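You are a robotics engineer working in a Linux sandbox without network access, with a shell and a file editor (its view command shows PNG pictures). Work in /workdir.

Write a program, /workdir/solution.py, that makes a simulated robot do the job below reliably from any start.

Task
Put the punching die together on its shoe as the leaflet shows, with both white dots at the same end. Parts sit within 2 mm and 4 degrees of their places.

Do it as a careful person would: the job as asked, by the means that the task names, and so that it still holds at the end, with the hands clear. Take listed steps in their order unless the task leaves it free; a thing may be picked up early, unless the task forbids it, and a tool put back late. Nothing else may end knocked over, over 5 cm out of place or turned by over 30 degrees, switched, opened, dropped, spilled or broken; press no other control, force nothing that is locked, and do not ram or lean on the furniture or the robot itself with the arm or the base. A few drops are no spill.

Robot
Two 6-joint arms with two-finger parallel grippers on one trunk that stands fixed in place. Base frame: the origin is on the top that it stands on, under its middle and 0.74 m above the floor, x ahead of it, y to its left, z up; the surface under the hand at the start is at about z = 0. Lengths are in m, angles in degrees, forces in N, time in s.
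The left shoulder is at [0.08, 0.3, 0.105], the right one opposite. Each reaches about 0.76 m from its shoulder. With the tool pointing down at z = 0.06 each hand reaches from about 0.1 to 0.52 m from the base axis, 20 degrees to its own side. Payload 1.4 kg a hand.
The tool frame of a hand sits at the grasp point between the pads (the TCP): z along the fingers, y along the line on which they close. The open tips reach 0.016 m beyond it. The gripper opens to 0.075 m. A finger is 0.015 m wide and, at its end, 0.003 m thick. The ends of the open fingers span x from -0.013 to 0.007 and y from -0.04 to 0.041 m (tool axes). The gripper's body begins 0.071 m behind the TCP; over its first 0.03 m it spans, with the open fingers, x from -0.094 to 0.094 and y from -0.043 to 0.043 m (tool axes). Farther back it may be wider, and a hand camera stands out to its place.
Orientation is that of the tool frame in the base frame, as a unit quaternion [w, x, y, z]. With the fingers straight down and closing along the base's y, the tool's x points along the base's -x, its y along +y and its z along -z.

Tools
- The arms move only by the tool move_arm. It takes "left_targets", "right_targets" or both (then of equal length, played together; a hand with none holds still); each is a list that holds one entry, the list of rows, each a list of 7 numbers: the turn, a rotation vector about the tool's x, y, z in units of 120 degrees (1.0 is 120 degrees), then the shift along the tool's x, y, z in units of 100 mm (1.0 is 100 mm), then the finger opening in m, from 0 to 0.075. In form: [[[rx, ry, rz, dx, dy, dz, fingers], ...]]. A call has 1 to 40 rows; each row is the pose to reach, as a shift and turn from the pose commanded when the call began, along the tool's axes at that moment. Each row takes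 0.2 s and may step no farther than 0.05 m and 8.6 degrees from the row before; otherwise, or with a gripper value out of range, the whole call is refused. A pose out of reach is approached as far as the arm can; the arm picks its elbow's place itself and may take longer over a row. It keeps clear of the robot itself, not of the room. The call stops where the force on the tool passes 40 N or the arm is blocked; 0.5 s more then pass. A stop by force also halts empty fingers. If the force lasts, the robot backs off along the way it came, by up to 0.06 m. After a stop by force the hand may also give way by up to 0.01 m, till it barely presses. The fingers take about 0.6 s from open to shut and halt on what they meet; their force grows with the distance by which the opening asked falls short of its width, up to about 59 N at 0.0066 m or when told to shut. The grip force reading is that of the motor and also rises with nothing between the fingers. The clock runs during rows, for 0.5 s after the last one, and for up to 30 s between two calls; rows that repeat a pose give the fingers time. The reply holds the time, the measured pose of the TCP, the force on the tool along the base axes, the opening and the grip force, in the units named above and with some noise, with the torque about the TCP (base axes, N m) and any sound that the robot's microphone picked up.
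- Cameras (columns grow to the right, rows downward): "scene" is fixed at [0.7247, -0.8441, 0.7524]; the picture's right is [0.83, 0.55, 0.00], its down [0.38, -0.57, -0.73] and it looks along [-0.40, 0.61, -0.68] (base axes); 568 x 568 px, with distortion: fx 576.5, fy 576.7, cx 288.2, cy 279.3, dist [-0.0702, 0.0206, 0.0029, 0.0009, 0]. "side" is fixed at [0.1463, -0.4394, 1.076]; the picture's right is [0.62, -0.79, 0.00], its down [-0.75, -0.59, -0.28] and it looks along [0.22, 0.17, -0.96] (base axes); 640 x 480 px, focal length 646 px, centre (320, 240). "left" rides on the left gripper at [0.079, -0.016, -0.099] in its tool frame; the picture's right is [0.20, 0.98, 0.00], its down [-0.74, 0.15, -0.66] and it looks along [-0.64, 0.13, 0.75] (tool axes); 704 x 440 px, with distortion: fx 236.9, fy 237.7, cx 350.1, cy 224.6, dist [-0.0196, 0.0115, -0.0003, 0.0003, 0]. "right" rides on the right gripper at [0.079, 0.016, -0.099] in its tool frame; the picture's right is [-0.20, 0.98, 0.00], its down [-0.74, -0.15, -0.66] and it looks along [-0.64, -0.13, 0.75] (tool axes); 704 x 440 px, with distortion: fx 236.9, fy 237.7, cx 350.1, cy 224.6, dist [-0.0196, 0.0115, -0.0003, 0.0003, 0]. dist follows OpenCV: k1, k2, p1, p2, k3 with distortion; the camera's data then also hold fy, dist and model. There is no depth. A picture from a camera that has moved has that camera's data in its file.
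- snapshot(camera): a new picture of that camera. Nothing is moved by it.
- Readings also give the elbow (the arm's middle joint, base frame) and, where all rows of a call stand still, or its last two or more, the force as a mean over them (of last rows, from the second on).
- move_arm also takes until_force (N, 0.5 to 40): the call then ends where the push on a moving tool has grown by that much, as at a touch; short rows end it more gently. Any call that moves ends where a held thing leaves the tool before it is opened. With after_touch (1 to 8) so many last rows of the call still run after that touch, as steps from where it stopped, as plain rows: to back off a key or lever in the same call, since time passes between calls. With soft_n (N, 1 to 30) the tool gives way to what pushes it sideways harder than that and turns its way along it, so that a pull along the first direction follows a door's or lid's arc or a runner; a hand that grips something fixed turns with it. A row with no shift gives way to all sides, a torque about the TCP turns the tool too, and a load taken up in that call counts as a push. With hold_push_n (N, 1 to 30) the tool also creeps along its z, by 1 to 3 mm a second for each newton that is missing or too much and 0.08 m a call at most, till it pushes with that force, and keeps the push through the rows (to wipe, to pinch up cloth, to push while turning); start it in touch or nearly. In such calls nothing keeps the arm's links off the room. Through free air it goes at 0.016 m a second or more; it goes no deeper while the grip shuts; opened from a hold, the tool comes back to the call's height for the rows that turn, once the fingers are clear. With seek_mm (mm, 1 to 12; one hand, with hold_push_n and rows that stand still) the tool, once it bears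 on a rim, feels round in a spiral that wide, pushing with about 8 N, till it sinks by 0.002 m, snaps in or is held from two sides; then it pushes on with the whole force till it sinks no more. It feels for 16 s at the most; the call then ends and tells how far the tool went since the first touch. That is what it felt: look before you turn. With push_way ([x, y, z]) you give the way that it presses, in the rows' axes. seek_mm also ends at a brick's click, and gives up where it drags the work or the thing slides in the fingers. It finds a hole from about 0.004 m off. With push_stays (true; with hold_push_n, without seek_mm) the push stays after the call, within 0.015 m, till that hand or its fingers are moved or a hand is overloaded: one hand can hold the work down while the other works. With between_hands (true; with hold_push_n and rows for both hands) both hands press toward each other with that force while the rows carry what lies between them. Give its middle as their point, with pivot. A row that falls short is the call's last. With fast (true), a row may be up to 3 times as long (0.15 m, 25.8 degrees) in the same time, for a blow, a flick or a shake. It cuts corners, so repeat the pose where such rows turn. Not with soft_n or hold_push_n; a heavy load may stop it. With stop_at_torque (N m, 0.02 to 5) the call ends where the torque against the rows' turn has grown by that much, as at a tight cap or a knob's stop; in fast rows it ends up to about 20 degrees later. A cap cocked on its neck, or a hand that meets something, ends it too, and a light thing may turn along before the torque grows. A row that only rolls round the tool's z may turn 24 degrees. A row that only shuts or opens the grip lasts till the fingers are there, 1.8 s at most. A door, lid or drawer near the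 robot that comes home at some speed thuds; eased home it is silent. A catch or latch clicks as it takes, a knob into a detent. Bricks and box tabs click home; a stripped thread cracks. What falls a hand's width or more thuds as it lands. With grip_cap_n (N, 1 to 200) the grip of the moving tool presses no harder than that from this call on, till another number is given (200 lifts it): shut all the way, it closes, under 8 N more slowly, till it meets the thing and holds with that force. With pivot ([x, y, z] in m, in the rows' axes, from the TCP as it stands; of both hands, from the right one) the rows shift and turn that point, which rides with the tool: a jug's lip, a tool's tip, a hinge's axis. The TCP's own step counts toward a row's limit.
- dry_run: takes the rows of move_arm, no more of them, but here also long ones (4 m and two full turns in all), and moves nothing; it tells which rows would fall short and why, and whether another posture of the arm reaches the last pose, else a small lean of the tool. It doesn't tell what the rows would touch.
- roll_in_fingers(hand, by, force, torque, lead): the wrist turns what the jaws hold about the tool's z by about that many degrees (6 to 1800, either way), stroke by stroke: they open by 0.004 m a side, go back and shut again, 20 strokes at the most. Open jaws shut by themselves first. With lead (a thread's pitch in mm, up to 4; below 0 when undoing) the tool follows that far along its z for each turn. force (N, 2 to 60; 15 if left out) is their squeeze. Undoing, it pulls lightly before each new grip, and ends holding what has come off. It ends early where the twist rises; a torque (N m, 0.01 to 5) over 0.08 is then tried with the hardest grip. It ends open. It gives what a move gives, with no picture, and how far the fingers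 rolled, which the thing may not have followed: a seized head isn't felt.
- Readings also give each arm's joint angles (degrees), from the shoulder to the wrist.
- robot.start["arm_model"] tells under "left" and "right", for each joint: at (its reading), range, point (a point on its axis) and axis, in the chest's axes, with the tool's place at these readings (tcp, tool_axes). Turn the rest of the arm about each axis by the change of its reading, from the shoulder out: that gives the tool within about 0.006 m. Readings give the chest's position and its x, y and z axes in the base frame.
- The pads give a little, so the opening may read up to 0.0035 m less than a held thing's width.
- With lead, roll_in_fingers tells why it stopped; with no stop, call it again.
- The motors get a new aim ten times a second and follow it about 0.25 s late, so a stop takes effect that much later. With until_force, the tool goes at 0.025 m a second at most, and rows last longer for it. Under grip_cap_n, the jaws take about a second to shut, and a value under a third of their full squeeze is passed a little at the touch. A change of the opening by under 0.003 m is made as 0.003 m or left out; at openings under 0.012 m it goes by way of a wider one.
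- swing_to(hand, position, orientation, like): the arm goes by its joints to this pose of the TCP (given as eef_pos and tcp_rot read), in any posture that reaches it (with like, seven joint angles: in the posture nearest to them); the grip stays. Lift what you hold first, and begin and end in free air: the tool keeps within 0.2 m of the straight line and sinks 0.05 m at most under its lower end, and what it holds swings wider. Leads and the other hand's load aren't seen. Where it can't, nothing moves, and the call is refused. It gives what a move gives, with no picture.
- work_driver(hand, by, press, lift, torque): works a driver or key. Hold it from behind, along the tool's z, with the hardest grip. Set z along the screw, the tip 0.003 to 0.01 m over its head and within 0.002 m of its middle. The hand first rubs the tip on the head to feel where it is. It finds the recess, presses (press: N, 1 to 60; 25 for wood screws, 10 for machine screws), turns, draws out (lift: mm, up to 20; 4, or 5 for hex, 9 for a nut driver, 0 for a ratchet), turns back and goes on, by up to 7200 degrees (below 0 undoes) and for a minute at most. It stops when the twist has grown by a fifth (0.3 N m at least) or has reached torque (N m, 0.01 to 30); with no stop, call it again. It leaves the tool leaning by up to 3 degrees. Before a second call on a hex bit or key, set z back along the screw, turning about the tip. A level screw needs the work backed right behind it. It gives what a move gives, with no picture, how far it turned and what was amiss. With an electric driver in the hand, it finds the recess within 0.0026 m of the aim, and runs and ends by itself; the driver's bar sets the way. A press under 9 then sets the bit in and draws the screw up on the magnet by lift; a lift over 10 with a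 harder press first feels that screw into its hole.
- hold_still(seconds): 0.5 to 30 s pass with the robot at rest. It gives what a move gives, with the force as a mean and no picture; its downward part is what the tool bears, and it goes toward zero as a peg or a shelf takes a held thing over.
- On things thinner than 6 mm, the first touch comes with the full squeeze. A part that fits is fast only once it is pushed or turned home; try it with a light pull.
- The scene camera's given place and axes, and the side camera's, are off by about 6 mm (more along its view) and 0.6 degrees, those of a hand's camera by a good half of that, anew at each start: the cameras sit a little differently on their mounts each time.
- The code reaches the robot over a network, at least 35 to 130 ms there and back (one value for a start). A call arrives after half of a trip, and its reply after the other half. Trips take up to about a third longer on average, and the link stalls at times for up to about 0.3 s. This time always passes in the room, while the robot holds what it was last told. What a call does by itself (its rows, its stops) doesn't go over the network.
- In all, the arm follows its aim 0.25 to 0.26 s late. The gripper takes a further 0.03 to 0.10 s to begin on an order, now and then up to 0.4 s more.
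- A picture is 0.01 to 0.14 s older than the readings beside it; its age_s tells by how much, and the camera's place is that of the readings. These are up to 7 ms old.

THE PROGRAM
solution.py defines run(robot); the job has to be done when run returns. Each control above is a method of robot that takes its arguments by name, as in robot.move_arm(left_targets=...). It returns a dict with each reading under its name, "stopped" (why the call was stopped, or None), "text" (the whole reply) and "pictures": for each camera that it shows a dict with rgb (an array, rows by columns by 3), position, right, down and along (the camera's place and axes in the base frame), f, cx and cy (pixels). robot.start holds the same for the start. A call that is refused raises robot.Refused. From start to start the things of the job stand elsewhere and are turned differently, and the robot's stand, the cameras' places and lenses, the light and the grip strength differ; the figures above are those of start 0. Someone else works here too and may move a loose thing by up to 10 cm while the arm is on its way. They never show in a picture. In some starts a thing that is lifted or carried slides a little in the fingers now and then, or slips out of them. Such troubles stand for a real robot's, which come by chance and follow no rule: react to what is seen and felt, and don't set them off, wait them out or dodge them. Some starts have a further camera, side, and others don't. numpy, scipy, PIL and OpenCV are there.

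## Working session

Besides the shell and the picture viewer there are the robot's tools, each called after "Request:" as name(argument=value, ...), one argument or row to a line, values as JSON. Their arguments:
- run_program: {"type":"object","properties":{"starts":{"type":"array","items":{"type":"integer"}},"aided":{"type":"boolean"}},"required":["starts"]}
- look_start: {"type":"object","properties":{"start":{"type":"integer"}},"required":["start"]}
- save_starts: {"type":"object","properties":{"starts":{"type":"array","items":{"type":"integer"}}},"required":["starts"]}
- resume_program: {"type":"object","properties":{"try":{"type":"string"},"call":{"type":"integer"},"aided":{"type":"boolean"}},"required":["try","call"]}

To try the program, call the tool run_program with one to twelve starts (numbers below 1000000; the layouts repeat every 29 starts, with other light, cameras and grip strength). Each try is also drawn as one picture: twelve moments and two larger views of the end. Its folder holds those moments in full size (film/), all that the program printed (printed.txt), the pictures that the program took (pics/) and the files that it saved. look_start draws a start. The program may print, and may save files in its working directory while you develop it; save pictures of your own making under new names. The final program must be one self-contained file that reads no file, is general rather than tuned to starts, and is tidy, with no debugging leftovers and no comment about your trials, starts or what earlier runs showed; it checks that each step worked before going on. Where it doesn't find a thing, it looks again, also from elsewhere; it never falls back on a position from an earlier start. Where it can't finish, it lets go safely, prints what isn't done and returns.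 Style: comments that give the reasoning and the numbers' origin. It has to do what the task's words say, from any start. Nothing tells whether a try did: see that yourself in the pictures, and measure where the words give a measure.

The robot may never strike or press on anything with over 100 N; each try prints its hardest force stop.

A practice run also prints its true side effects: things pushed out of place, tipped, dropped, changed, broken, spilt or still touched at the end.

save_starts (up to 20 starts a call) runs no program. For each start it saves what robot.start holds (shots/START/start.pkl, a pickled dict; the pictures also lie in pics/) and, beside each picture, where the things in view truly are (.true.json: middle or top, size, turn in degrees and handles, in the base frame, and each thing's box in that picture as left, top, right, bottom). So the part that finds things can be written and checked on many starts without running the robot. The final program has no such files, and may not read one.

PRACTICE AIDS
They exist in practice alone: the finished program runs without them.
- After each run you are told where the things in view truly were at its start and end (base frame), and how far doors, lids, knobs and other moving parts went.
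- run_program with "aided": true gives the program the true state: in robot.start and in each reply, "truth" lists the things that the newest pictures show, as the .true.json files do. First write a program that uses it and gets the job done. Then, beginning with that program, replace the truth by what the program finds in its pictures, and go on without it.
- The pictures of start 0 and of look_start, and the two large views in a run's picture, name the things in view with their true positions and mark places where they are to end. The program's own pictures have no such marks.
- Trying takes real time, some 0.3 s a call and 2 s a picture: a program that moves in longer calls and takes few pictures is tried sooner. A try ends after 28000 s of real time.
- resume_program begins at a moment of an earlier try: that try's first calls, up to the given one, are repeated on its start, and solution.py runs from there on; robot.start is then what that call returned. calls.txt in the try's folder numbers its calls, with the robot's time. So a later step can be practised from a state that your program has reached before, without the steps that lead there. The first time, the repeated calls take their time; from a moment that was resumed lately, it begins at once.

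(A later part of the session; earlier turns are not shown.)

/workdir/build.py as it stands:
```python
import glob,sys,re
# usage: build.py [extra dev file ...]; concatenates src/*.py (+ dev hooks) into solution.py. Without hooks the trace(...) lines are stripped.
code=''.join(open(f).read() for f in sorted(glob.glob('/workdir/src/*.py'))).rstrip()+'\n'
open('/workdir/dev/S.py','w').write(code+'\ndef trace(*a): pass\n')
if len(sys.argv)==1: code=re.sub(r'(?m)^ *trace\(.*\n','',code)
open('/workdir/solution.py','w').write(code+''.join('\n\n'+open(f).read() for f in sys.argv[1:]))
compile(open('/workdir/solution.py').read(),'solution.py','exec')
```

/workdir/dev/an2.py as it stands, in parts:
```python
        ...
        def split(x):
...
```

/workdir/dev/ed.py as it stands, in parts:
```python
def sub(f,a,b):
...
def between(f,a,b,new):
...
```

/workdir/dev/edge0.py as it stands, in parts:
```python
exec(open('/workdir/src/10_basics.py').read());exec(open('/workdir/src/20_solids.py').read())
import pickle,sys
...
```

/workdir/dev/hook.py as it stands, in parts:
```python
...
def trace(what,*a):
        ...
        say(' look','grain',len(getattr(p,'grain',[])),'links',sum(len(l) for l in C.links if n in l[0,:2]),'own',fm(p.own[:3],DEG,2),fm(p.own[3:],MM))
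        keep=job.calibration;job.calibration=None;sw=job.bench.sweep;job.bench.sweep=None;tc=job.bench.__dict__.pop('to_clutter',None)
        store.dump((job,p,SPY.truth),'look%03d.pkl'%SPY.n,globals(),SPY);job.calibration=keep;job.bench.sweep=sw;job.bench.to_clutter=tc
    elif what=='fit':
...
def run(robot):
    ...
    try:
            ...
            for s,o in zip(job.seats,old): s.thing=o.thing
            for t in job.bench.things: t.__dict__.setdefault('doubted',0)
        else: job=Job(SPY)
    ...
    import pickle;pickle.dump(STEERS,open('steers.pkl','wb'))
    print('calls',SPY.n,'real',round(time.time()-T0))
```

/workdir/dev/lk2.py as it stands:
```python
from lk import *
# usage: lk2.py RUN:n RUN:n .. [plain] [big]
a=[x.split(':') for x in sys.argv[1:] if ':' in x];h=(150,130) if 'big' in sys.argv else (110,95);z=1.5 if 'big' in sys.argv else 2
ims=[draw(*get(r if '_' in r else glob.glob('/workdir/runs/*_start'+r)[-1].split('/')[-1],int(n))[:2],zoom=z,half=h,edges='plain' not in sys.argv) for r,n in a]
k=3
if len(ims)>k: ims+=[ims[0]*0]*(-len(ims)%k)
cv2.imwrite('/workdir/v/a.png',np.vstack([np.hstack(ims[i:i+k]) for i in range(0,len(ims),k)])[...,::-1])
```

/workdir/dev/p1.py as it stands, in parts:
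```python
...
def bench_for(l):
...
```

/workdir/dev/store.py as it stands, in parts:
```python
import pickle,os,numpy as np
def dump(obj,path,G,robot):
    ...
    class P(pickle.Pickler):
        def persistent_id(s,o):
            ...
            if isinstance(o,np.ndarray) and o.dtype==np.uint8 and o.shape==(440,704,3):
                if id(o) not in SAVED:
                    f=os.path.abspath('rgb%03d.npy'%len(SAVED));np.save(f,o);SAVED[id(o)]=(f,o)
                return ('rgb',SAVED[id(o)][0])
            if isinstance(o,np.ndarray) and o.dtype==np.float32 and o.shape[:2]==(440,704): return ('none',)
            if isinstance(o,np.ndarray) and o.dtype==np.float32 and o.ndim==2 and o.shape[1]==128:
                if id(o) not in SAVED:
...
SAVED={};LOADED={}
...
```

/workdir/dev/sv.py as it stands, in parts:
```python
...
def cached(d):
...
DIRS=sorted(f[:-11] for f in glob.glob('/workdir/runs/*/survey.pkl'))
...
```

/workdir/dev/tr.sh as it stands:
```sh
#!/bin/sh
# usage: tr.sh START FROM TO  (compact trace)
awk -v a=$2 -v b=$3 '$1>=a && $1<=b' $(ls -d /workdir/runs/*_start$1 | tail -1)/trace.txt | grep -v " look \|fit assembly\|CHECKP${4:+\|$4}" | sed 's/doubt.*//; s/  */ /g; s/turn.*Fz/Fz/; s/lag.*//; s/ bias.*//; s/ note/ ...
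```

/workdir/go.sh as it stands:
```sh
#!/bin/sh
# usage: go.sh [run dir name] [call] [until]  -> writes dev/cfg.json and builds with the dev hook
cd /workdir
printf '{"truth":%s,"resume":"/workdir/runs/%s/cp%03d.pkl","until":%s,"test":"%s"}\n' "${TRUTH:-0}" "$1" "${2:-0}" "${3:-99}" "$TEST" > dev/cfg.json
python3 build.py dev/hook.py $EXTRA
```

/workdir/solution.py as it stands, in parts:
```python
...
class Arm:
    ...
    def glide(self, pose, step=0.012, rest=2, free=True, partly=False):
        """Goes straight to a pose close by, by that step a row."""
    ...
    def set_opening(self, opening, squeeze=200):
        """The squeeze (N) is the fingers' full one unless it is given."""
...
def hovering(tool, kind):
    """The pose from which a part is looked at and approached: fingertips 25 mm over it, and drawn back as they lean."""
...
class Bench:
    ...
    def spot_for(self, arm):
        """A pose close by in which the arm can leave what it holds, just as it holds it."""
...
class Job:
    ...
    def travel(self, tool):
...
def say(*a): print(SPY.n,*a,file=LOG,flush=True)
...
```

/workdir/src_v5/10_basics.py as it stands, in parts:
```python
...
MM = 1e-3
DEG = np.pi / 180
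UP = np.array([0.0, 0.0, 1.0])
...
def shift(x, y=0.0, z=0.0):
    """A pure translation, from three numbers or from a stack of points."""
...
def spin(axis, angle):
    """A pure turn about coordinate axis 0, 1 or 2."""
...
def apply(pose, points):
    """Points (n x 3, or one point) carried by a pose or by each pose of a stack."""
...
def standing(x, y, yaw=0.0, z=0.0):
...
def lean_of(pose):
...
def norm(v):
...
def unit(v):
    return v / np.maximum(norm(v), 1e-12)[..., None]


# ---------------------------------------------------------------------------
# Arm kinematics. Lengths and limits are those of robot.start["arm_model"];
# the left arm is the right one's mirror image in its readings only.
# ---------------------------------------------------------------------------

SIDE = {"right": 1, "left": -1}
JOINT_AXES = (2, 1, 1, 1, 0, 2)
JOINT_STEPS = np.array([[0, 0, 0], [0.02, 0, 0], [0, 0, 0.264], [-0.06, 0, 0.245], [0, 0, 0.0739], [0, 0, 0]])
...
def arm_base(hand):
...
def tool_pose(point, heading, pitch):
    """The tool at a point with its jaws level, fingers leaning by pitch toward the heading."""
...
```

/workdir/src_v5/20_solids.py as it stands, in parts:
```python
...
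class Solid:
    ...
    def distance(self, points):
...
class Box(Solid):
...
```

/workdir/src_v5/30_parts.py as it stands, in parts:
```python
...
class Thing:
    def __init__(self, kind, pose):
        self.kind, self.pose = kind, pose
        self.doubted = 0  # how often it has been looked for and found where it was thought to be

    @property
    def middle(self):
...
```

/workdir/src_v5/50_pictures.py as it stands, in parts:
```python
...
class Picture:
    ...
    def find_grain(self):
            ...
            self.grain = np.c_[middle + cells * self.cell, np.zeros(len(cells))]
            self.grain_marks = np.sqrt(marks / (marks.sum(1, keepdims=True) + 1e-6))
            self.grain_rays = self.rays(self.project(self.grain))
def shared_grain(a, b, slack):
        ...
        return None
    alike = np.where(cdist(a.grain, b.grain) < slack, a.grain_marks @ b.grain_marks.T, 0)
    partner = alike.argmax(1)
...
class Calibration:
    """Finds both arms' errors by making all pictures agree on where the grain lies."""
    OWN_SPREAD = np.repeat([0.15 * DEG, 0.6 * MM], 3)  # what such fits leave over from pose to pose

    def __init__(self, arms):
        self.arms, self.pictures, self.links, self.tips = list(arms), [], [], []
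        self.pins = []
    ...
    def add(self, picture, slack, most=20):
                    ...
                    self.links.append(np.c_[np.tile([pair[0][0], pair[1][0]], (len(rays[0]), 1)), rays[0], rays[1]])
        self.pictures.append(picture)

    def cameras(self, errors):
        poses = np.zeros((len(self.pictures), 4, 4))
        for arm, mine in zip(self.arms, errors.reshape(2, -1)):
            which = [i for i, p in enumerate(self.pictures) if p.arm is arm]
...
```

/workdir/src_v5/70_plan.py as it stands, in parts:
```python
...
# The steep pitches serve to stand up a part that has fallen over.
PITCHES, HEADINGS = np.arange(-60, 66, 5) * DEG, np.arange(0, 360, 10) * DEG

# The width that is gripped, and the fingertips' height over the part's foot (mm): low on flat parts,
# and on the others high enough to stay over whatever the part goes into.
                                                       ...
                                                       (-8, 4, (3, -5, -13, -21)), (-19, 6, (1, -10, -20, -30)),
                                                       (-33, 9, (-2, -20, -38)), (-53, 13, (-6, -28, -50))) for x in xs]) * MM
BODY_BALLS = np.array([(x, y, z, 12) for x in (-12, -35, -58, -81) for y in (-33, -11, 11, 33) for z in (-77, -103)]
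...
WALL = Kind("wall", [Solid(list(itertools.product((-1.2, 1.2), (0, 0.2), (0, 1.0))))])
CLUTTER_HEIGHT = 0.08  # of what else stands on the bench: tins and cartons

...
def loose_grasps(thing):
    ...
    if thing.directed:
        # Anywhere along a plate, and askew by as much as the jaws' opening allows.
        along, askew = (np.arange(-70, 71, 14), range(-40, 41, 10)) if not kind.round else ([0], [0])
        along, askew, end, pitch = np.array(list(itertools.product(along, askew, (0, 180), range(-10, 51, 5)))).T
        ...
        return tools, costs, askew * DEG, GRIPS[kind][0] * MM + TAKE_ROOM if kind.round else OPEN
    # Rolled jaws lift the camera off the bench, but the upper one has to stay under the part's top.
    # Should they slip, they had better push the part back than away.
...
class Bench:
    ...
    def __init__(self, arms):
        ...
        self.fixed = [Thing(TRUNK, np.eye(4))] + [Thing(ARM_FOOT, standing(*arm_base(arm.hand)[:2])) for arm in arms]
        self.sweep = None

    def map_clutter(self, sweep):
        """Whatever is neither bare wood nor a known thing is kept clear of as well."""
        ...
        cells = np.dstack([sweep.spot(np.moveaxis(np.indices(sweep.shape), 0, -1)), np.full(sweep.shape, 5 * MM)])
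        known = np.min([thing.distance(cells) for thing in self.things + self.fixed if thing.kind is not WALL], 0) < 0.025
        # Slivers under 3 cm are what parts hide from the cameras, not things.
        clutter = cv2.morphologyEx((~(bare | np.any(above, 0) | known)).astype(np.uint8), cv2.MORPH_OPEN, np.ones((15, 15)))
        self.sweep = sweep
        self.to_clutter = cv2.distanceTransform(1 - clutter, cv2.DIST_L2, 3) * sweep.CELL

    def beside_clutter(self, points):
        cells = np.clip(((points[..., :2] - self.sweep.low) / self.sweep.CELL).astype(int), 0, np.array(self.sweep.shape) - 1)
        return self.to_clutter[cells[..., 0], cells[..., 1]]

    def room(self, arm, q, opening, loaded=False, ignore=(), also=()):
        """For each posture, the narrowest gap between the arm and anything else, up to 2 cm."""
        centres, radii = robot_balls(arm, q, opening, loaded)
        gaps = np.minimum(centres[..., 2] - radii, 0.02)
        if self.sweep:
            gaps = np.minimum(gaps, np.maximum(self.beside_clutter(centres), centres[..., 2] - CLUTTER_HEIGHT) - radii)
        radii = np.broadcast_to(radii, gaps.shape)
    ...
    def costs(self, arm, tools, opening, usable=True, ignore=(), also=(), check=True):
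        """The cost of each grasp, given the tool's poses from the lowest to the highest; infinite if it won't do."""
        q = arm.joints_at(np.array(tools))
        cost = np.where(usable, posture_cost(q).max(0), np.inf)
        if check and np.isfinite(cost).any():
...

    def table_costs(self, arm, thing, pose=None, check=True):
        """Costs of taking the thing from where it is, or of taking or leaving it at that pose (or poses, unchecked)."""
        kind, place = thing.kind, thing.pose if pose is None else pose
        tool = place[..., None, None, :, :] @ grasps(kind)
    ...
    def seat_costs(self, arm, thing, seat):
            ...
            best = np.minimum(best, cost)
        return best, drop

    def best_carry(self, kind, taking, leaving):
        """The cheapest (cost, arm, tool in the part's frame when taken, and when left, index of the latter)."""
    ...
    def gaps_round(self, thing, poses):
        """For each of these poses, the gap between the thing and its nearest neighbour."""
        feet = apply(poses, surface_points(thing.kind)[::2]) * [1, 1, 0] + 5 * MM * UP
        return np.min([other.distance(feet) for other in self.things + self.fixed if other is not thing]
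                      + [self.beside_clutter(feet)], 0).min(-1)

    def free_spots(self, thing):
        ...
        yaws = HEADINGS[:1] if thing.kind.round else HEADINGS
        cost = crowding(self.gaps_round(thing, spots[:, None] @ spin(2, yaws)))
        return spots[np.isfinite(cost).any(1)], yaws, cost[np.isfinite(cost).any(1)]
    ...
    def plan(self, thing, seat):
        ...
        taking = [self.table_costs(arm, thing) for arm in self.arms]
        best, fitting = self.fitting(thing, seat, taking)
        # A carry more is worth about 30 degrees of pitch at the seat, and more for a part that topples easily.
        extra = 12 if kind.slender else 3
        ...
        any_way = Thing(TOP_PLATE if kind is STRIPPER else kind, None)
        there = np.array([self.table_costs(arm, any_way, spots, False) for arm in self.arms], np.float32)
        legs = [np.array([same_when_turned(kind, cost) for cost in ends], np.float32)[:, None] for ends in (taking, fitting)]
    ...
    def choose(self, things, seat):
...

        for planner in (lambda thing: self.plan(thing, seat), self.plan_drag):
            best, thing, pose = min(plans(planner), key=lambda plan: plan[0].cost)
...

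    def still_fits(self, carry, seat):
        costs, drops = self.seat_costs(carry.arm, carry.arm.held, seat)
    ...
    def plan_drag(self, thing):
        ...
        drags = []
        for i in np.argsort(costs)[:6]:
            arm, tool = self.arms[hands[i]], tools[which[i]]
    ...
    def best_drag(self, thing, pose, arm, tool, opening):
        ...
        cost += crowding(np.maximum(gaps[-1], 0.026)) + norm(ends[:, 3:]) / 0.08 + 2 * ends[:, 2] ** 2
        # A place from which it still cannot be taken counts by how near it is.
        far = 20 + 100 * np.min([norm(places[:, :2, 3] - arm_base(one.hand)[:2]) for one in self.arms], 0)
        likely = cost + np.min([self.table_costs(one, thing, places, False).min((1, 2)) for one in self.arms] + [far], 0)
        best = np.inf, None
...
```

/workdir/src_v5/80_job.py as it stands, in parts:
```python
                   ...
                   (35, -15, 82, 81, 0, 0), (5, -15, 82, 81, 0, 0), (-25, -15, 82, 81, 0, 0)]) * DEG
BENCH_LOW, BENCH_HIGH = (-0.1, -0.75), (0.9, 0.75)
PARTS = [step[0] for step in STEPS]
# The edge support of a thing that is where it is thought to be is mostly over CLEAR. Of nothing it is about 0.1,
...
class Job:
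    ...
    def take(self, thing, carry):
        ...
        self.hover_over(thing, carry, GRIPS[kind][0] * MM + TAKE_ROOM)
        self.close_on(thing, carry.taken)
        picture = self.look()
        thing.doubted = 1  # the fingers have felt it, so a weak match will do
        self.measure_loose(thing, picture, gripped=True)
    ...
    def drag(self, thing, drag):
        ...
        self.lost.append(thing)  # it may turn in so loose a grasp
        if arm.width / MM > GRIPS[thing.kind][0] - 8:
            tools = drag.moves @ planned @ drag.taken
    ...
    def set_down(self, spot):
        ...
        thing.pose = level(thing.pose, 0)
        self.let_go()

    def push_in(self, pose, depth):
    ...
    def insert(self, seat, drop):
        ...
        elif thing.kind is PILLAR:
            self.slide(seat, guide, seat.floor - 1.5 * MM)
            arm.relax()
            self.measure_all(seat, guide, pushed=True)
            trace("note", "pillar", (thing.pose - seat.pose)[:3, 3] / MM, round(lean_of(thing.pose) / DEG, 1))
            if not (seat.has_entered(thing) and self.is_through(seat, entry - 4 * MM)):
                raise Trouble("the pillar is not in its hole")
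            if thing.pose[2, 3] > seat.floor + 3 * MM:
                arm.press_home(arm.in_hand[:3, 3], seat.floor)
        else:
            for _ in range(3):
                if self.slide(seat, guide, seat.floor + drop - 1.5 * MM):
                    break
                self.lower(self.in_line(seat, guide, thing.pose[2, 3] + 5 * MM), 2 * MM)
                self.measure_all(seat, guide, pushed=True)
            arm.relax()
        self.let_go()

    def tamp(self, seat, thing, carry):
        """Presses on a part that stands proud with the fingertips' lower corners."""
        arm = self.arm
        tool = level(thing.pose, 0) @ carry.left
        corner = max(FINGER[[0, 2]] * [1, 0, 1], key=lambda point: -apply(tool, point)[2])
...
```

```bash
cd /workdir/dev && cat > x2.py <<'E'
from ed import *
sub('src/10_basics.py','''    return v / np.maximum(norm(v), 1e-12)[..., None]
''','''    return v / np.maximum(norm(v), 1e-12)[..., None]


def in_batches(function, stack, axes, size):
    """Applies a function to a stack of items with that many axes each, so many at a time, which keeps its arrays small."""
    outer = stack.shape[:stack.ndim - axes]
    items = stack.reshape((-1,) + stack.shape[len(outer):])
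    results = np.concatenate([function(items[i:i + size]) for i in range(0, max(len(items), 1), size)])
    return results.reshape(outer + results.shape[1:])
''')
f='src/70_plan.py'
sub(f,'''        """For each posture, the narrowest gap between the arm and anything else, up to 2 cm."""
''','''        """For each posture, the narrowest gap between the arm and anything else, up to 2 cm."""
        if q.size > 6 * 400:
            return in_batches(lambda some: self.room(arm, some, opening, loaded, ignore, also), q, 1, 400)
''')
sub(f,'''        q = arm.joints_at(np.array(tools))
        cost = np.where(usable''','''        q = np.array([in_batches(arm.joints_at, tool, 2, 5000) for tool in tools])
        cost = np.where(usable''')
sub(f,'''    def table_costs(self, arm, thing, pose=None, check=True):
        """Costs of taking the thing from where it is, or of taking or leaving it at that pose (or poses, unchecked)."""
''','''    def reach_costs(self, arm, thing, poses):
        """Costs of taking or leaving the thing at each of many poses, by the arm's reach alone."""
        return in_batches(lambda some: self.table_costs(arm, thing, some, False).astype(np.float32), poses, 2, 20)

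    def table_costs(self, arm, thing, pose=None, check=True):
        """Costs of taking the thing from where it is, or of taking or leaving it at that pose."""
''')
sub(f,"np.array([self.table_costs(arm, any_way, spots, False) for arm in self.arms], np.float32)","np.array([self.reach_costs(arm, any_way, spots) for arm in self.arms])")
sub(f,"self.table_costs(one, thing, places, False).min((1, 2))","self.reach_costs(one, thing, places).min((1, 2))")
sub(f,"cost = crowding(self.gaps_round(thing, spots[:, None] @ spin(2, yaws)))","cost = crowding(self.gaps_round(thing, spots[:, None] @ spin(2, yaws)))")
sub(f,'''        """For each of these poses, the gap between the thing and its nearest neighbour."""
''','''        """For each of these poses, the gap between the thing and its nearest neighbour."""
        if poses.size > 16 * 1000:
            return in_batches(lambda some: self.gaps_round(thing, some), poses, 2, 1000)
''')
# the heel
sub(f,'''(-33, 9, (-2, -20, -38)), (-53, 13, (-6, -28, -50))) for x in xs]) * MM''','''(-33, 9, (-2, -20, -38)), (-53, 13, (-6, -28, -50)),
                                                       (-55, 5, (-68, -78, -89))) for x in xs]) * MM''')
# keep only the clutter map of the sweep
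sub(f,'''        self.sweep = None

''','''        self.to_clutter = None  # for each cell of the bench, the distance to the nearest unknown thing

''')
sub(f,'''        self.sweep = sweep
''','')
sub(f,'''        cells = np.clip(((points[..., :2] - self.sweep.low) / self.sweep.CELL).astype(int), 0, np.array(self.sweep.shape) - 1)
''','''        cells = np.clip(((points[..., :2] - BENCH_LOW) / Sweep.CELL).astype(int), 0, np.array(self.to_clutter.shape) - 1)
''')
sub(f,"        if self.sweep:\n","        if self.to_clutter is not None:\n")
sub(f,"CLUTTER_HEIGHT = 0.08","BENCH_LOW, BENCH_HIGH = (-0.1, -0.75), (0.9, 0.75)\nCLUTTER_HEIGHT = 0.08")
sub('src/80_job.py',"BENCH_LOW, BENCH_HIGH = (-0.1, -0.75), (0.9, 0.75)\n","")
sub('dev/hook.py',"keep=job.calibration;job.calibration=None;sw=job.bench.sweep;job.bench.sweep=None;tc=job.bench.__dict__.pop('to_clutter',None)","keep=job.calibration;job.calibration=None;tc=job.bench.to_clutter;job.bench.to_clutter=None")
sub('dev/hook.py',"job.calibration=keep;job.bench.sweep=sw;job.bench.to_clutter=tc","job.calibration=keep;job.bench.to_clutter=tc")
f='src/50_pictures.py'
sub(f,"self.grain_marks = np.sqrt(marks / (marks.sum(1, keepdims=True) + 1e-6))","self.grain_marks = np.sqrt(marks / (marks.sum(1, keepdims=True) + 1e-6)).astype(np.float16)")
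sub(f,"a.grain_marks @ b.grain_marks.T, 0)","np.float32(a.grain_marks) @ np.float32(b.grain_marks).T, 0)")
sub(f,'''        self.pictures.append(picture)

''','''        self.pictures.append(picture)
        for old in self.pictures[:-self.KEPT]:
            old.rgb = None

''')
sub(f,'''from pose to pose

''','''from pose to pose
    KEPT = 24  # the latest pictures keep their pixels, which covers the survey; of the others only the grain is needed

''')
E
python3 x2.py && python3 - <<'E'
import re
s=open('/workdir/dev/store.py').read()
# do not keep every saved image alive
s=s.replace('''                if id(o) not in SAVED:
                    f=os.path.abspath('rgb%03d.npy'%len(SAVED));np.save(f,o);SAVED[id(o)]=(f,o)
                return ('rgb',SAVED[id(o)][0])''','''                k=zlib.crc32(o[::9].tobytes())
                if k not in SAVED:
                    f=os.path.abspath('rgb%08x.npy'%k);np.save(f,o);SAVED[k]=(f,None)
                return ('rgb',SAVED[k][0])''').replace('import pickle,os','import zlib,pickle,os').replace("o.dtype==np.float32 and o.ndim==2 and o.shape[1]==128","o.dtype in(np.float32,np.float16) and o.ndim==2 and o.shape[1]==128")
open('/workdir/dev/store.py','w').write(s)
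s=open('/workdir/dev/hook.py').read()
s=s.replace("print('calls',SPY.n,'real',round(time.time()-T0))","import resource;print('calls',SPY.n,'real',round(time.time()-T0),'MB',resource.getrusage(resource.RUSAGE_SELF).ru_maxrss//1024)")
open('/workdir/dev/hook.py','w').write(s)
E
cd .. && ./go.sh none 0 && cd dev && cat > q3.py <<'E'
import tracemalloc,resource
from p1 import *
print('base MB',resource.getrusage(resource.RUSAGE_SELF).ru_maxrss/1024)
tracemalloc.start()
def peak(name,f):
    tracemalloc.reset_peak();a=tracemalloc.get_traced_memory()[0];t=time.time();r=f();print(name,'%.0f MB %.1f s'%((tracemalloc.get_traced_memory()[1]-a)/1e6,time.time()-t));return r
B=bench_for(14);shoe=[t for t in B.things if t.kind is SHOE][0]
st=[t for t in B.things if t.kind is STRIPPER][0];y=[t for t in B.things if t.kind is YELLOW_SPRING][0]
peak('plan',lambda:B.plan(st,Seat(shoe,*STEPS[6])))
peak('spots',lambda:B.free_spots(st))
peak('drag',lambda:B.plan_drag(st))
peak('drag round',lambda:B.plan_drag(y))
arms,P=cached(DIRS[0])
ALL=[LEAFLET,SHOE,RACK]+PARTS
sw=peak('sweep',lambda:Sweep(P,BENCH_LOW,BENCH_HIGH))
F=peak('find',lambda:sw.find(list(ALL),[]))
B.things=F
peak('clutter',lambda:B.map_clutter(sw))
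peak('grain',lambda:[p.find_grain() for p in P[:2]])
peak('shared',lambda:shared_grain(P[0],P[1],.08))
print('MB',resource.getrusage(resource.RUSAGE_SELF).ru_maxrss/1024)
E
python3 q3.py
```

```text
base MB 80.13671875
plan 3 MB 0.3 s
spots 20 MB 1.8 s
drag 20 MB 8.0 s
drag round 79 MB 72.3 s
sweep 100 MB 0.1 s
find 46 MB 13.1 s
clutter 133 MB 1.5 s
grain 44 MB 0.4 s
shared 9 MB 0.0 s
MB 398.921875
```

```bash
cd /workdir/dev
cat > x2.py <<'E'
from ed import *
sub('src/70_plan.py',"known = np.min([thing.distance(cells) for thing in self.things + self.fixed if thing.kind is not WALL], 0) < 0.025","known = np.any([thing.distance(cells) < 0.025 for thing in self.things + self.fixed if thing.kind is not WALL], 0)")
E
python3 x2.py && cd .. && ./go.sh none 0 && cd dev && cat > q4.py <<'E'
from p1 import *
B=bench_for(27);arm=B.arms[0];B.things=[];B.fixed=B.fixed[:3]
# farthest pad radius for given pitch/roll/pad height, any heading offset
for z in (14,20,26):
  print('pad z',z)
  for roll in (0,20,30,40,50,60,75,90):
    o=[]
    for pitch in range(50,91,5):
        r,h,s=np.array(list(itertools.product(np.arange(.66,.81,.002),range(-30,31,5),(-1,1)))).T
        pads=arm_base('right')*[1,1,0]+np.c_[r,0*r,0*r+z*MM]
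        T=tool_pose(pads,h*DEG,pitch*DEG+0*r)@spin(2,s*roll*DEG)@shift(-PAD)
        q=arm.joints_at(T);ok=within_range(q)
        c,rad=robot_balls(arm,np.nan_to_num(q),0.04)
        n=len(FINGER_BALLS)*2
        ok&=((c[...,2]-rad)[:,n:].min(-1)>3*MM)
        low=(c[...,2]-rad)[:,:n].min(-1)
        o.append('%3.0f/%3.0f'%(r[ok].max()/MM,low[ok][r[ok].argmax()]/MM) if ok.any() else '   -   ')
    print(' roll %2d'%roll,*o)
E
python3 q4.py
```

```text
pad z 14
 roll  0 686/  8    -       -       -       -       -       -       -       -   
 roll 20 690/  3 708/  2    -       -       -       -       -       -       -   
 roll 30 694/  0 712/ -0    -       -       -       -       -       -       -   
 roll 40 698/ -2 716/ -2 734/ -3    -       -       -       -       -       -   
 roll 50 704/ -3 722/ -4 738/ -5 752/ -6    -       -       -       -       -   
 roll 60 710/ -5 728/ -6 742/ -6 756/ -7    -       -       -       -       -   
 roll 75 720/ -6 736/ -7 750/ -8    -       -       -       -       -       -   
 roll 90 728/ -6 744/ -7 758/ -7    -       -       -       -       -       -   
pad z 20
 roll  0 686/ 14 704/ 14    -       -       -       -       -       -       -   
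 roll 20 688/  9 708/  8    -       -       -       -       -       -       -   
 roll 30 692/  6 712/  6 728/  5    -       -       -       -       -       -   
 roll 40 696/  4 716/  4 732/  3 748/  2    -       -       -       -       -   
 roll 50 702/  3 720/  2 736/  1 752/  0 764/  0    -       -       -       -   
 roll 60 708/  1 726/  0 742/ -0 756/ -1    -       -       -       -       -   
 roll 75 718/  0 734/ -1 750/ -2 762/ -2    -       -       -       -       -   
 roll 90 728/  0 744/ -1 756/ -1    -       -       -       -       -       -   
pad z 26
 roll  0 684/ 20 704/ 20    -       -       -       -       -       -       -   
 roll 20 686/ 15 706/ 14 724/ 14    -       -       -       -       -       -   
 roll 30 690/ 12 710/ 12 728/ 11 744/ 11    -       -       -       -       -   
 roll 40 696/ 10 714/ 10 732/  9 746/  8    -       -       -       -       -   
 roll 50 702/  9 720/  8 736/  7 750/  6 764/  6    -       -       -       -   
 roll 60 708/  7 726/  6 742/  6 756/  5 766/  5    -       -       -       -   
 roll 75 718/  6 734/  5 750/  4 762/  4    -       -       -       -       -   
 roll 90 726/  6 742/  5 756/  5    -       -       -       -       -       -   
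```

```bash
cd /workdir && for s in 363 370 368 371 372; do echo == $s; grep -E "TROUBLE|note search|PLAN.*relay|slid" runs/025_start$s/trace.txt | cut -c1-140 | sed 's/the commanded pose.*|//; s/ev \[.*//' | head -14; done; grep -h -A1 "not where it was" runs/024*/trace.txt | grep TROUBLE | cut -c1-70
```

```text
== 363
131   note slid 1 pillar [-0.3 -0.3 -0.0] [0.1 0.1 -0.6] 
220 PLAN collar 74 at [0.707 -0.242] right cost 8.6 pitch 45 drop 0 relay [0.28 -0.48] t 479
229 TROUBLE stopped in row 22 (right hand): the held thing left the tool;  width 0.0 tool [264 -
237   note search collar [0.27 -0.47] 0.56U[268 -469 7] 0.36L[268 -469 7] 0.06U[264 -452 7] t 507
272 TROUBLE stopped in row 6 (right hand): the held thing left the tool;  width 0.0 tool [288 92
281   note search stripper plate [0.29 0.09] 0.66U[258 129 5] 0.35U[271 150 6] 0.15U[406 -169 45] t 613
461   note slid 3 top plate [0.3 2.1 0.8] [-0.2 -0.0 -0.1] 
467   note slid 2 top plate [-0.1 1.3 1.2] [-0.7 -0.1 0.5] 
470   note slid 3 top plate [-0.0 4.9 0.9] [-0.2 -0.0 -0.3] 
473   note slid 3 top plate [0.2 5.9 1.0] [-0.4 0.2 -0.5] 
476   note slid 4 top plate [0.3 5.6 0.7] [-0.6 0.1 -0.6] 
== 370
54   note slid 1 small button [-0.1 -0.1 -0.0] [0.0 -0.1 -4.6] 
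128   note slid 1 pillar [-0.1 -0.2 0.0] [-0.1 -0.0 -1.5] 
211 PLAN relay drag collar [0.756 -0.296] right cost 6.0 pitch 54 roll 8 skew 0 [-120 0] turn 0
229   note search collar [0.64 -0.30] 0.60U[639 -296 7] 0.35L[638 -296 7] 0.20L[861 -220 20] t 548
255 PLAN stripper plate 0 at [0.203 0.152] left cost 4.0 pitch 5 drop 0 relay [0.28 0.09] t 625
259 TROUBLE the stripper plate is not where it was | width 49.9 tool [203 154 51]
265   note search stripper plate [0.20 0.15] 0.70U[284 211 6] 0.38U[283 238 5] 0.36U[285 185 5] t 642
265 PLAN stripper plate 0 at [0.284 0.211] left cost 4.1 pitch 5 drop 0 relay [0.28 0.09] t 646
== 368
150   note slid 2 pillar [-0.3 0.3 -0.0] [2.8 -0.2 -0.8] 
275 PLAN yellow spring 25 at [0.595 -0.564] right cost 5.4 pitch 35 drop 0 relay [0.22 0.12] t 616
403 PLAN top plate 0 at [0.674 -0.484] right cost 9.8 pitch 45 drop 0 relay [0.49 -0.60] t 1022
== 371
372 PLAN top plate 0 at [0.734 -0.281] right cost 9.8 pitch 50 drop 0 relay [0.49 -0.45] t 932
== 372
44 PLAN small button -25 at [0.695 -0.520] right cost 9.1 pitch 50 drop 0 relay [0.37 -0.36] t 144
54   note slid 1 small button [-0.0 0.1 0.0] [-0.1 -0.0 1.8] 
149   note slid 1 pillar [-0.3 -0.1 0.0] [0.4 0.1 0.8] 
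271   note slid 3 stripper plate [0.0 4.3 0.1] [-0.3 0.1 0.1] 
175 TROUBLE the pillar is not where it was | width 23.9 tool [444 60 1
220 TROUBLE the pillar is not where it was | width 24.4 tool [344 79 1
234 TROUBLE the pillar is not where it was | width 0.0 tool [455 -18 2
268 TROUBLE the pillar is not where it was | width 0.0 tool [341 -59 3
192 TROUBLE the pillar is not where it was | width 24.1 tool [452 175 
230 TROUBLE the pillar is not where it was | width 30.2 tool [356 -122
217 TROUBLE the pillar is not where it was | width 24.0 tool [425 -87 
270 TROUBLE the pillar is not where it was | width 24.0 tool [447 -81 
636 TROUBLE the large punch is not where it was | width 32.6 tool [480
412 TROUBLE the small punch is not where it was | width 26.2 tool [385
205 TROUBLE the collar is not where it was | width 41.9 tool [476 -341
```

```bash
cd /workdir && dev/tr.sh 363 450 482 | cut -c1-125; python3 dev/lk2.py 363:461 363:470 363:476 big
```

```text
450 width 19.2 of 20.0
451 fit loose top plate sup 0.67 n 204  [0.1 -0.3 -0.3] -0.09 
451 held off (tool axes) [-0.1 -0.5 -0.0] [-3.4 0.3 -1.4]
452 glide z45.0 rtz [-1.2 0.7 2.3] Fz -8
454 travel right [22 15 73 73 7 26] err [-1.9 -0.9 -2.0]
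455 inhand 0 top plate [0.1 -0.6 0.1] [0.1 -0.0 -0.1] ev [125 121 114 113 104] sup 0.76 n 204
456 down z122.0 rtz [-1.2 -1.3 -3.4] Fz 0
457 inhand 0 top plate [0.1 -0.3 -0.0] [0.0 0.0 -0.1] ev [126 122 114 112 104] sup 0.77 n 203
458 down z120.5 rtz [-0.8 0.2 -1.0] Fz -0
459 push z115.5 rtz [-0.9 0.4 0.0] Fz -1
460 push z110.0 rtz [1.1 -0.5 2.8] Fz 1
460 aside 2.2
460 try 0 offset [0. 0.] tried [-1.02 0.07] deep 4.2
461 slid 3 top plate [0.3 2.1 0.8] [-0.2 -0.0 -0.1] ev [102 91 102 112 103] sup 0.75 n 204
461 depth [4.9 1.2] off [ 0.55 0.63 -0.24 -0.28]
462 down z122.0 rtz [-0.9 0.2 0.4] Fz -1
463 inhand 0 top plate [0.0 -0.0 0.1] [-0.2 0.0 0.1] ev [125 113 113 115 103] sup 0.76 n 203
464 down z120.5 rtz [-0.6 0.0 -0.3] Fz -0
465 push z115.5 rtz [-0.8 0.8 -0.5] Fz 1
466 push z110.0 rtz [1.7 0.3 2.4] Fz 3
466 aside 2.5
466 try 1 offset [ 0.45 -0.15] tried [-0.54 0.33] deep 4.6
467 slid 2 top plate [-0.1 1.3 1.2] [-0.7 -0.1 0.5] ev [74 71 88 66 78] sup 0.65 n 202
467 depth [4.41 2.56] off [ 1.66 1.14 0.42 -0.2 ]
468 push z103.4 rtz [3.8 -1.2 6.4] Fz 3
469 push z114.8 rtz [3.1 -1.7 -1.0] Fz -11
470 slid 3 top plate [-0.0 4.9 0.9] [-0.2 -0.0 -0.3] ev [55 26 46 99 83] sup 0.68 n 204
471 push z103.8 rtz [4.1 -1.5 6.2] Fz 2
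472 push z115.0 rtz [4.4 -2.5 -0.5] Fz -4
473 slid 3 top plate [0.2 5.9 1.0] [-0.4 0.2 -0.5] ev [23 13 19 107 101] sup 0.70 n 212
474 push z104.3 rtz [4.8 0.0 5.1] Fz 4
475 push z114.4 rtz [3.5 -1.3 0.1] Fz -11
476 slid 4 top plate [0.3 5.6 0.7] [-0.6 0.1 -0.6] ev [29 20 25 99 114] sup 0.76 n 224
477 press -1 z145.5 F [-5 -3 -10] 
478 press -1 z145.1 F [-1 -0 -4] 
480 glide z175.7 rtz [-0.2 -1.8 1.1] Fz 2
481 fit best 0 of 1 top plate sup 0.82 n 199 x [-0.3 0.0 -0.2] [0.1 -0.4 -0.9] -0.10 
481 proud -0.9 lean 0.3 support 0.82
```

View /workdir/v/a.png

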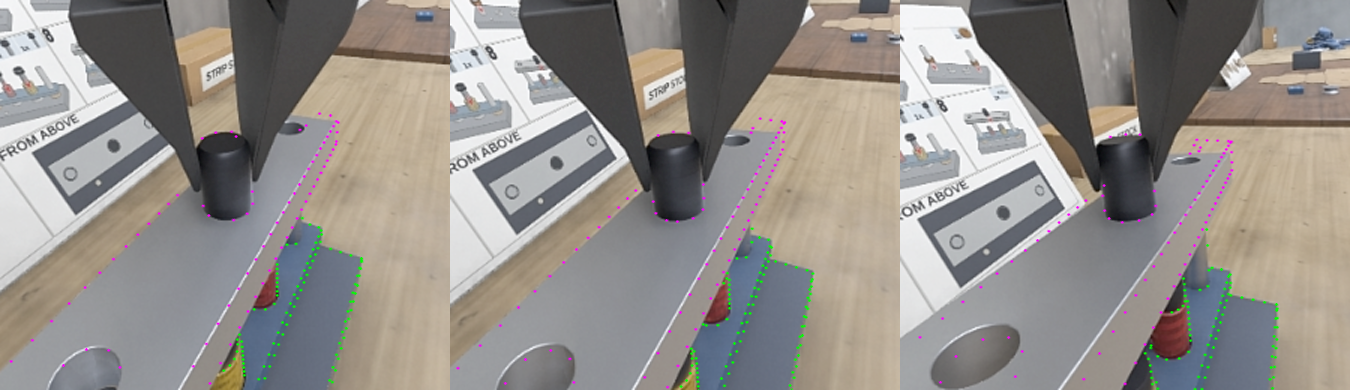

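```bash
cd /workdir/dev && cat > x2.py <<'E'
from ed import *
f='src/80_job.py'
between(f,'''            self.slide(seat, guide, seat.floor - 1.5 * MM)
''','''        self.let_go()
''','''            self.slide(seat, guide, seat.floor - 1.5 * MM)
            arm.relax()
            # Only in its hole can it have gone all the way down; if it has stopped short, a picture has to tell.
            all_the_way = thing.pose[2, 3] < seat.floor + 3 * MM
            self.measure_all(seat, guide, pushed=True)
            trace("note", "pillar", all_the_way, (thing.pose - seat.pose)[:3, 3] / MM, round(lean_of(thing.pose) / DEG, 1))
            entered = all_the_way or seat.has_entered(thing) and self.is_through(seat, entry - 4 * MM)
            if not entered or lean_of(thing.pose) > 6 * DEG:
                raise Trouble("the pillar is not in its hole")
            if not all_the_way:
                arm.press_home(arm.in_hand[:3, 3], seat.floor)
        else:
            # A part that binds is drawn back a little and looked at. One that has cocked rights itself best when let go.
            hold = arm.in_hand
            for _ in range(3):
                if lean_of(inverse(hold) @ arm.in_hand) > 4 * DEG or self.slide(seat, guide, seat.floor + drop - 1.5 * MM):
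                    break
                self.lower(self.in_line(seat, guide, thing.pose[2, 3] + 5 * MM), 2 * MM)
                self.measure_all(seat, guide, pushed=True)
            arm.relax()
''')
sub(f,'''        self.close_on(thing, carry.taken)
        picture = self.look()
''','''        thing.missed.append(carry.index[:2])
        self.close_on(thing, carry.taken)
        thing.missed.clear()
        picture = self.look()
''')
sub('src/30_parts.py','''where it was thought to be
''','''where it was thought to be
        self.missed = []  # the hand and the pitch of each grasp that has failed since it was last held
''')
sub('src/70_plan.py','''        best, fitting = self.fitting(thing, seat, taking)
''','''        for hand, pitch in thing.missed:
            taking[hand][max(pitch - 1, 0):pitch + 2] += 4
        best, fitting = self.fitting(thing, seat, taking)
''')
sub('dev/hook.py',"t.__dict__.setdefault('doubted',0)","t.__dict__.setdefault('doubted',0);t.__dict__.setdefault('missed',[])")
E
python3 x2.py && cd .. && ./go.sh none 0 && cd dev && cat > q5.py <<'E'
# lying parts: how often is there a plan?
from p1 import *
rng=np.random.default_rng(int(sys.argv[1]))
res=collections.defaultdict(list)
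for l in rng.choice(29,int(sys.argv[2]),replace=False):
  for i in (0,1,2,7,8,9,10):
    B=bench_for(l);shoe=[t for t in B.things if t.kind is SHOE]
    if not shoe: break
    seats=[Seat(shoe[0],*s) for s in STEPS];done=[]
    for s in seats[:i]:
        c=[t for t in B.things if t.kind is s.kind and t not in done]
        if c: c[0].pose=s.pose;done.append(c[0])
    c=[t for t in B.things if t.kind is seats[i].kind and t not in done]
    if not c: continue
    t=c[0];p0=t.pose[:2,3].copy()
    for k in range(50):
        xy=p0+rng.normal(0,.03+.03*(t.kind is PILLAR),2);pose=standing(*xy,rng.uniform(0,6.28))@t.kind.lying
        pts=apply(pose,surface_points(t.kind))
        if min(o.distance(pts).min() for o in B.things+B.fixed if o is not t)>0.002: break
    t.pose=pose;o='';t0=time.time();gap=B.gaps_round(t,pose);r=min(norm(t.middle[:2]-arm_base(h)[:2]) for h in SIDE)
    for k in range(5):
        p,_=B.choose([t],seats[i])
        if not np.isfinite(p.cost): o+='FAIL';break
        if isinstance(p,Drag):
            T=t.pose@p.taken;pad=apply(T,PAD);ax=t.pose[:3,2];sk=np.arcsin(ax@T[:3,1])*np.sign(np.cross(ax,T[:3,1])[2]) if t.fallen else 0
            t.pose=shift(-3*MM*UP)@p.moves[-1]@shift(pad)@spin(2,sk)@shift(-pad)@t.pose;o+='D';continue
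        o+=p.arm.hand[0]+'%d'%round(PITCHES[p.index[1]]/DEG)
        if p.spot is None: break
        t.pose=p.spot;o+='>'
    res[t.kind.name].append('%s(r%.2f g%.0f)'%(o,r,gap/MM) if 'FAIL' in o or 'D' in o else o.split('>')[0]+'>'*o.count('>'))
for k,v in res.items(): print(k,*v)
E
(timeout 560 python3 q5.py 1 8 > /tmp/a.txt &  timeout 560 python3 q5.py 2 8 > /tmp/b.txt; wait); cat /tmp/a.txt /tmp/b.txt
```

```text
(no output)
```

```bash
cd /workdir/dev
grep -c "missed" ../src/*.py | grep -v ":0"; pgrep -af q5.py; sed -i "s/^    res\[t.kind.name\].append(\(.*\))$/    print(l,t.kind.name,o,'r%.2f g%.0f %.0fs'%(r,gap\/MM,time.time()-t0),flush=True)/" q5.py; tail -3 q5.py; export OMP_NUM_THREADS=1 OPENBLAS_NUM_THREADS=1; (timeout 280 python3 q5.py 1 8 > /tmp/a.txt 2>&1 &  timeout 280 python3 q5.py 2 8 > /tmp/b.txt 2>&1; wait); cat /tmp/a.txt /tmp/b.txt | sort -k2,3 | cut -c1-70 | paste - - 
```

```text
../src/30_parts.py:1
../src/70_plan.py:1
../src/80_job.py:2
        t.pose=p.spot;o+='>'
    print(l,t.kind.name,o,'r%.2f g%.0f %.0fs'%(r,gap/MM,time.time()-t0),flush=True)
for k,v in res.items(): print(k,*v)
0 large button r60 r0.40 g43 26s	10 large button r55>l10 r0.15 g23 5s
18 large button l-40>l10 r0.26 g20 24s	21 large button r55>r10 r0.44 g79 15s
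23 large button r50>r10 r0.46 g63 4s	27 large button r-40>r10 r0.51 g35 3s
28 large button r50>r10 r0.32 g38 5s	28 large button r60 r0.36 g9 11s
6 large button Dr-40>r10 r0.44 g67 35s	7 large button l50>l10 r0.28 g56 5s
0 large punch r45 r0.28 g120 0s	10 large punch FAIL r0.09 g22 1s
18 large punch l60>l10 r0.25 g107 4s	21 large punch FAIL r0.09 g13 0s
23 large punch r45 r0.25 g14 0s	28 large punch Dl-30 r0.23 g20 8s
28 large punch r45 r0.21 g68 0s	6 large punch FAIL r0.24 g5 1s
7 large punch r-30 r0.19 g123 1s	28 pillar DDDDD r0.13 g5 26s
18 pillar FAIL r0.62 g17 1s	23 pillar FAIL r0.19 g6 1s
28 pillar FAIL r0.24 g6 1s	7 pillar FAIL r0.54 g3 1s
6 pillar l-40>r10 r0.33 g69 5s	10 pillar l55 r0.16 g10 2s
0 pillar r-40 r0.25 g6 3s	21 pillar r55 r0.19 g44 2s
0 red spring r-60 r0.41 g41 14s	10 red spring l-40>l10 r0.19 g81 6s
18 red spring l-60 r0.22 g24 16s	21 red spring r-40>r10 r0.50 g71 4s
23 red spring r55>r10 r0.54 g167 7s	28 red spring r-40>r10 r0.39 g83 4s
28 red spring r55>r10 r0.36 g66 17s	6 red spring r55>r10 r0.33 g50 8s
7 red spring l-40>l10 r0.19 g61 3s	0 small button r-40>r15 r0.38 g47 4s
10 small button r55>l10 r0.19 g48 4s	18 small button r-40>l10 r0.38 g54 16s
21 small button r-40>r10 r0.42 g43 4s	23 small button r55>r10 r0.46 g18 6s
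27 small button FAIL r0.62 g107 1s	28 small button Dr55>r10 r0.22 g143 41s
28 small button r55>r10 r0.28 g139 16s	6 small button r-40>r10 r0.57 g40 3s
7 small button r-45>l10 r0.25 g61 29s	0 small punch r-30 r0.28 g35 0s
10 small punch DDDDD r0.13 g38 26s	18 small punch Dl45 r0.31 g26 12s
21 small punch r-40 r0.21 g57 1s	23 small punch r45 r0.17 g115 0s
28 small punch FAIL r0.25 g9 1s	28 small punch r-30 r0.20 g43 1s
6 small punch r-60 r0.21 g45 12s	7 small punch l60>l10 r0.25 g61 3s
0 yellow spring r-40>r20 r0.53 g124 8s	10 yellow spring r55>l10 r0.24 g118 6s
18 yellow spring r50>l10 r0.17 g34 22s	21 yellow spring r50>r10 r0.16 g52 8s
23 yellow spring r-60 r0.51 g49 14s	28 yellow spring Dr50>r10 r0.47 g4 19s
28 yellow spring r-40>r10 r0.48 g14 4s	6 yellow spring r-40>r10 r0.47 g138 4s
7 yellow spring l50>l10 r0.16 g39 5s	
```

```bash
cd /workdir; for f in runs/02[2-5]*/trace.txt runs/01[7-9]*/trace.txt runs/02[01]*/trace.txt; do awk -v f=$(echo $f | cut -d/ -f2) '/PLAN/{k=$3" "$4; n++} /held off/{h=$1} /TROUBLE.*left the tool/{s=$0; sub(/.*tool \[/,"[",s); print f, k, "carry#"n, "calls after grip:", $1-h, s} END{}' $f; done; ls runs | grep -c "^02[345]"
```

```text
022_start40 relay drag carry#5 calls after grip: 86 [736 -271 31]
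023_start305 small punch carry#13 calls after grip: 109 [398 -194 68]
025_start362 large button carry#2 calls after grip: 1 [330 204 72]
025_start363 collar 74 carry#6 calls after grip: 2 [264 -468 61]
025_start363 stripper plate carry#8 calls after grip: 2 [288 92 97]
025_start376 collar 74 carry#10 calls after grip: 1 [336 -537 47]
025_start376 stripper plate carry#12 calls after grip: 1 [145 180 48]
021_start293 collar -74 carry#6 calls after grip: 2 [311 -222 137]
26
```

```bash
cd /workdir/dev && cat > x2.py <<'E'
from ed import *
f='src/70_plan.py'
between(f,'''        # Anywhere along a plate, and askew by as much as the jaws' opening allows.
''','''    # Rolled jaws lift''','''        # Anywhere along a plate or a fallen part, and askew by as much as the jaws' opening allows.
        axis = 2 * kind.round
        low, high = kind.points[:, axis].min(), kind.points[:, axis].max()
        along = [0] if kind.squat else np.linspace(-1, 1, 5 if kind.round else 11)
        askew = [0] if kind.round else range(-40, 41, 10)
        along, askew, end, pitch = np.array(list(itertools.product(along, askew, (0, 180), range(-30, 56, 5)))).T
        spots = apply(thing.pose, np.outer((low + high) / 2 + 0.38 * along * (high - low), np.eye(3)[axis]))
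        heading = np.arctan2(*thing.pose[1::-1, axis]) + (end + askew) * DEG
        tools = pinch(spots, apply(thing.pose, kind.points)[:, 2].min() + 2 * MM, heading, pitch * DEG)
        costs = (askew / 20) ** 2 + along ** 2 + (pitch / 35) ** 2 + 10 * (pitch < -10)
        return tools, costs, askew * DEG, GRIPS[kind][0] * MM + RELEASE_ROOM if kind.round else OPEN
''')
between(f,'''        # A place from which it still cannot be taken counts by how near it is.
''','''        return best

    def way_to''','''        # A place from which it still cannot be taken counts by how near it is to the middle of an arm's range.
        far = 20 + 100 * np.min([abs(norm(places[:, :2, 3] - arm_base(one.hand)[:2]) - 0.35) for one in self.arms], 0)
        likely = cost + np.min([self.reach_costs(one, thing, places)[:, HANDY].min((1, 2)) for one in self.arms] + [far], 0)
        best = np.inf, None
        for i in np.argsort(likely)[:12]:
            if likely[i] < best[0]:
                taking = min([self.table_costs(one, thing, places[i])[HANDY].min() for one in self.arms] + [far[i]])
                best = min(best, (cost[i] + taking, moves[:, i]), key=lambda one: one[0])
''')
sub(f,'''np.arange(0, 360, 10) * DEG
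''','''np.arange(0, 360, 10) * DEG
HANDY = (PITCHES > -42 * DEG) & (PITCHES < 52 * DEG)  # at these a part can be set down without the gripper meeting the bench
''')
between(f,'''        for planner in (lambda thing''','''    def still_fits''','''        best, thing, pose = min(plans(lambda thing: self.plan(thing, seat)), key=lambda plan: plan[0].cost)
        if not (np.isfinite(best.cost) and HANDY[best.index[1]] or np.isfinite(best.cost) and best.spot is not None):
            drag, other, lying = min(plans(self.plan_drag), key=lambda plan: plan[0].cost)
            if drag.cost < best.cost:
                best, thing, pose = drag, other, lying
        thing.pose = pose
        return best, thing

''')
sub(f,"        if not (np.isfinite(best.cost) and HANDY[best.index[1]] or np.isfinite(best.cost) and best.spot is not None):\n","        if not np.isfinite(best.cost) or best.spot is None and not HANDY[best.index[1]]:\n")
sub(f,"for i in np.argsort(costs)[:6]:","for i in np.argsort(costs)[:4]:")
sub('src/80_job.py',"if arm.width / MM > GRIPS[thing.kind][0] - 8:","if arm.width > 4 * MM:  # the thinnest thing, a punch's shank, reads 6 to 8 mm")
E
python3 x2.py && cd .. && ./go.sh none 0 && cd dev && sed -i 's/for i in (0,1,2,7,8,9,10):/for i in eval(sys.argv[3]):/' q5.py && export OMP_NUM_THREADS=1 OPENBLAS_NUM_THREADS=1; (timeout 250 python3 q5.py 1 12 2,9,10 > /tmp/a.txt 2>&1 &  timeout 250 python3 q5.py 2 12 2,9,10 > /tmp/b.txt 2>&1; wait); cat /tmp/a.txt /tmp/b.txt | sort -k2,3 | cut -c1-70 | sed 's/punch //' | paste - - -
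```

```text
0 large r45 r0.32 g125 0s	10 large Dl50 r0.11 g32 7s	16 large FAIL r0.12 g35 1s
18 large Dl45 r0.30 g24 8s	22 large Dr45 r0.21 g59 20s	23 large r-50>r10 r0.24 g19 3s
24 large r45 r0.28 g83 0s	24 large r45 r0.29 g64 0s	27 large r45 r0.18 g63 0s
3 large DDDr45 r0.15 g61 21s	4 large r45 r0.10 g39 0s	6 large l-50>r10 r0.22 g40 4s
6 large r60>r10 r0.20 g54 4s	8 large l60>l10 r0.19 g18 3s	9 large r65>r15 r0.29 g31 3s
27 pillar DDDDD r0.19 g3 81s	6 pillar DDDDD r0.22 g6 89s	22 pillar Dr-40 r0.18 g10 21s
3 pillar Dr-60>r10 r0.16 g19 17s	18 pillar l-40 r0.60 g84 2s	6 pillar l-60>r10 r0.26 g2 3s
10 pillar l55 r0.16 g10 17s	8 pillar l60>l10 r0.23 g65 5s	16 pillar l65>l10 r0.25 g51 5s
23 pillar l65>r10 r0.22 g9 3s	9 pillar l65>r10 r0.24 g33 3s	24 pillar l65>r20 r0.22 g12 2s
0 pillar r-40 r0.30 g7 3s	24 pillar r-40 r0.25 g6 3s	4 pillar r-50>r10 r0.21 g35 3s
9 pillar r60>r10 r0.23 g42 4s	0 small r-30 r0.30 g14 0s	10 small Dl45 r0.17 g14 6s
16 small Dl45 r0.16 g14 7s	18 small l65>l10 r0.34 g66 3s	22 small Dr45 r0.16 g32 8s
23 small DDr45 r0.16 g64 15s	24 small Dr45 r0.19 g52 21s	24 small l-30>r15 r0.19 g55 3s
27 small r-30 r0.26 g11 1s	3 small l-40>r10 r0.24 g36 3s	4 small Dl-40>r10 r0.26 g30 9s
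6 small Dl-30>r10 r0.26 g18 10s	6 small Dl-30>r10 r0.30 g6 10s	8 small l45 r0.32 g24 0s
9 small DDDDD r0.09 g7 34s	9 small r50 r0.13 g57 0s	
```

```bash
cd /workdir
cat > dev/drop.py <<'E'
_take=Job.take
DROPPED=collections.Counter()
def take(self,thing,carry):
    _take(self,thing,carry)
    k=thing.kind;arm=self.arm
    if k.slender and not getattr(thing,'was_dropped',0):
        thing.was_dropped=1;DROPPED[k]+=1
        if k is PILLAR and DROPPED[k]==2:
            self.travel(hovering(self.bench.spot_for(arm)@inverse(arm.in_hand),k))
        if k is PILLAR and DROPPED[k]==1:
            arm.glide(shift(0.006,0.004,0)@arm.pose)
        say('DROP',k.name)
        arm.set_opening(arm.width+0.012);arm.set_opening(0)
        raise Trouble('the held thing left the tool (test)')
Job.take=take
E
EXTRA=dev/drop.py ./go.sh none 0 && tail -3 solution.py
```

```text
        arm.set_opening(arm.width+0.012);arm.set_opening(0)
        raise Trouble('the held thing left the tool (test)')
Job.take=take
```

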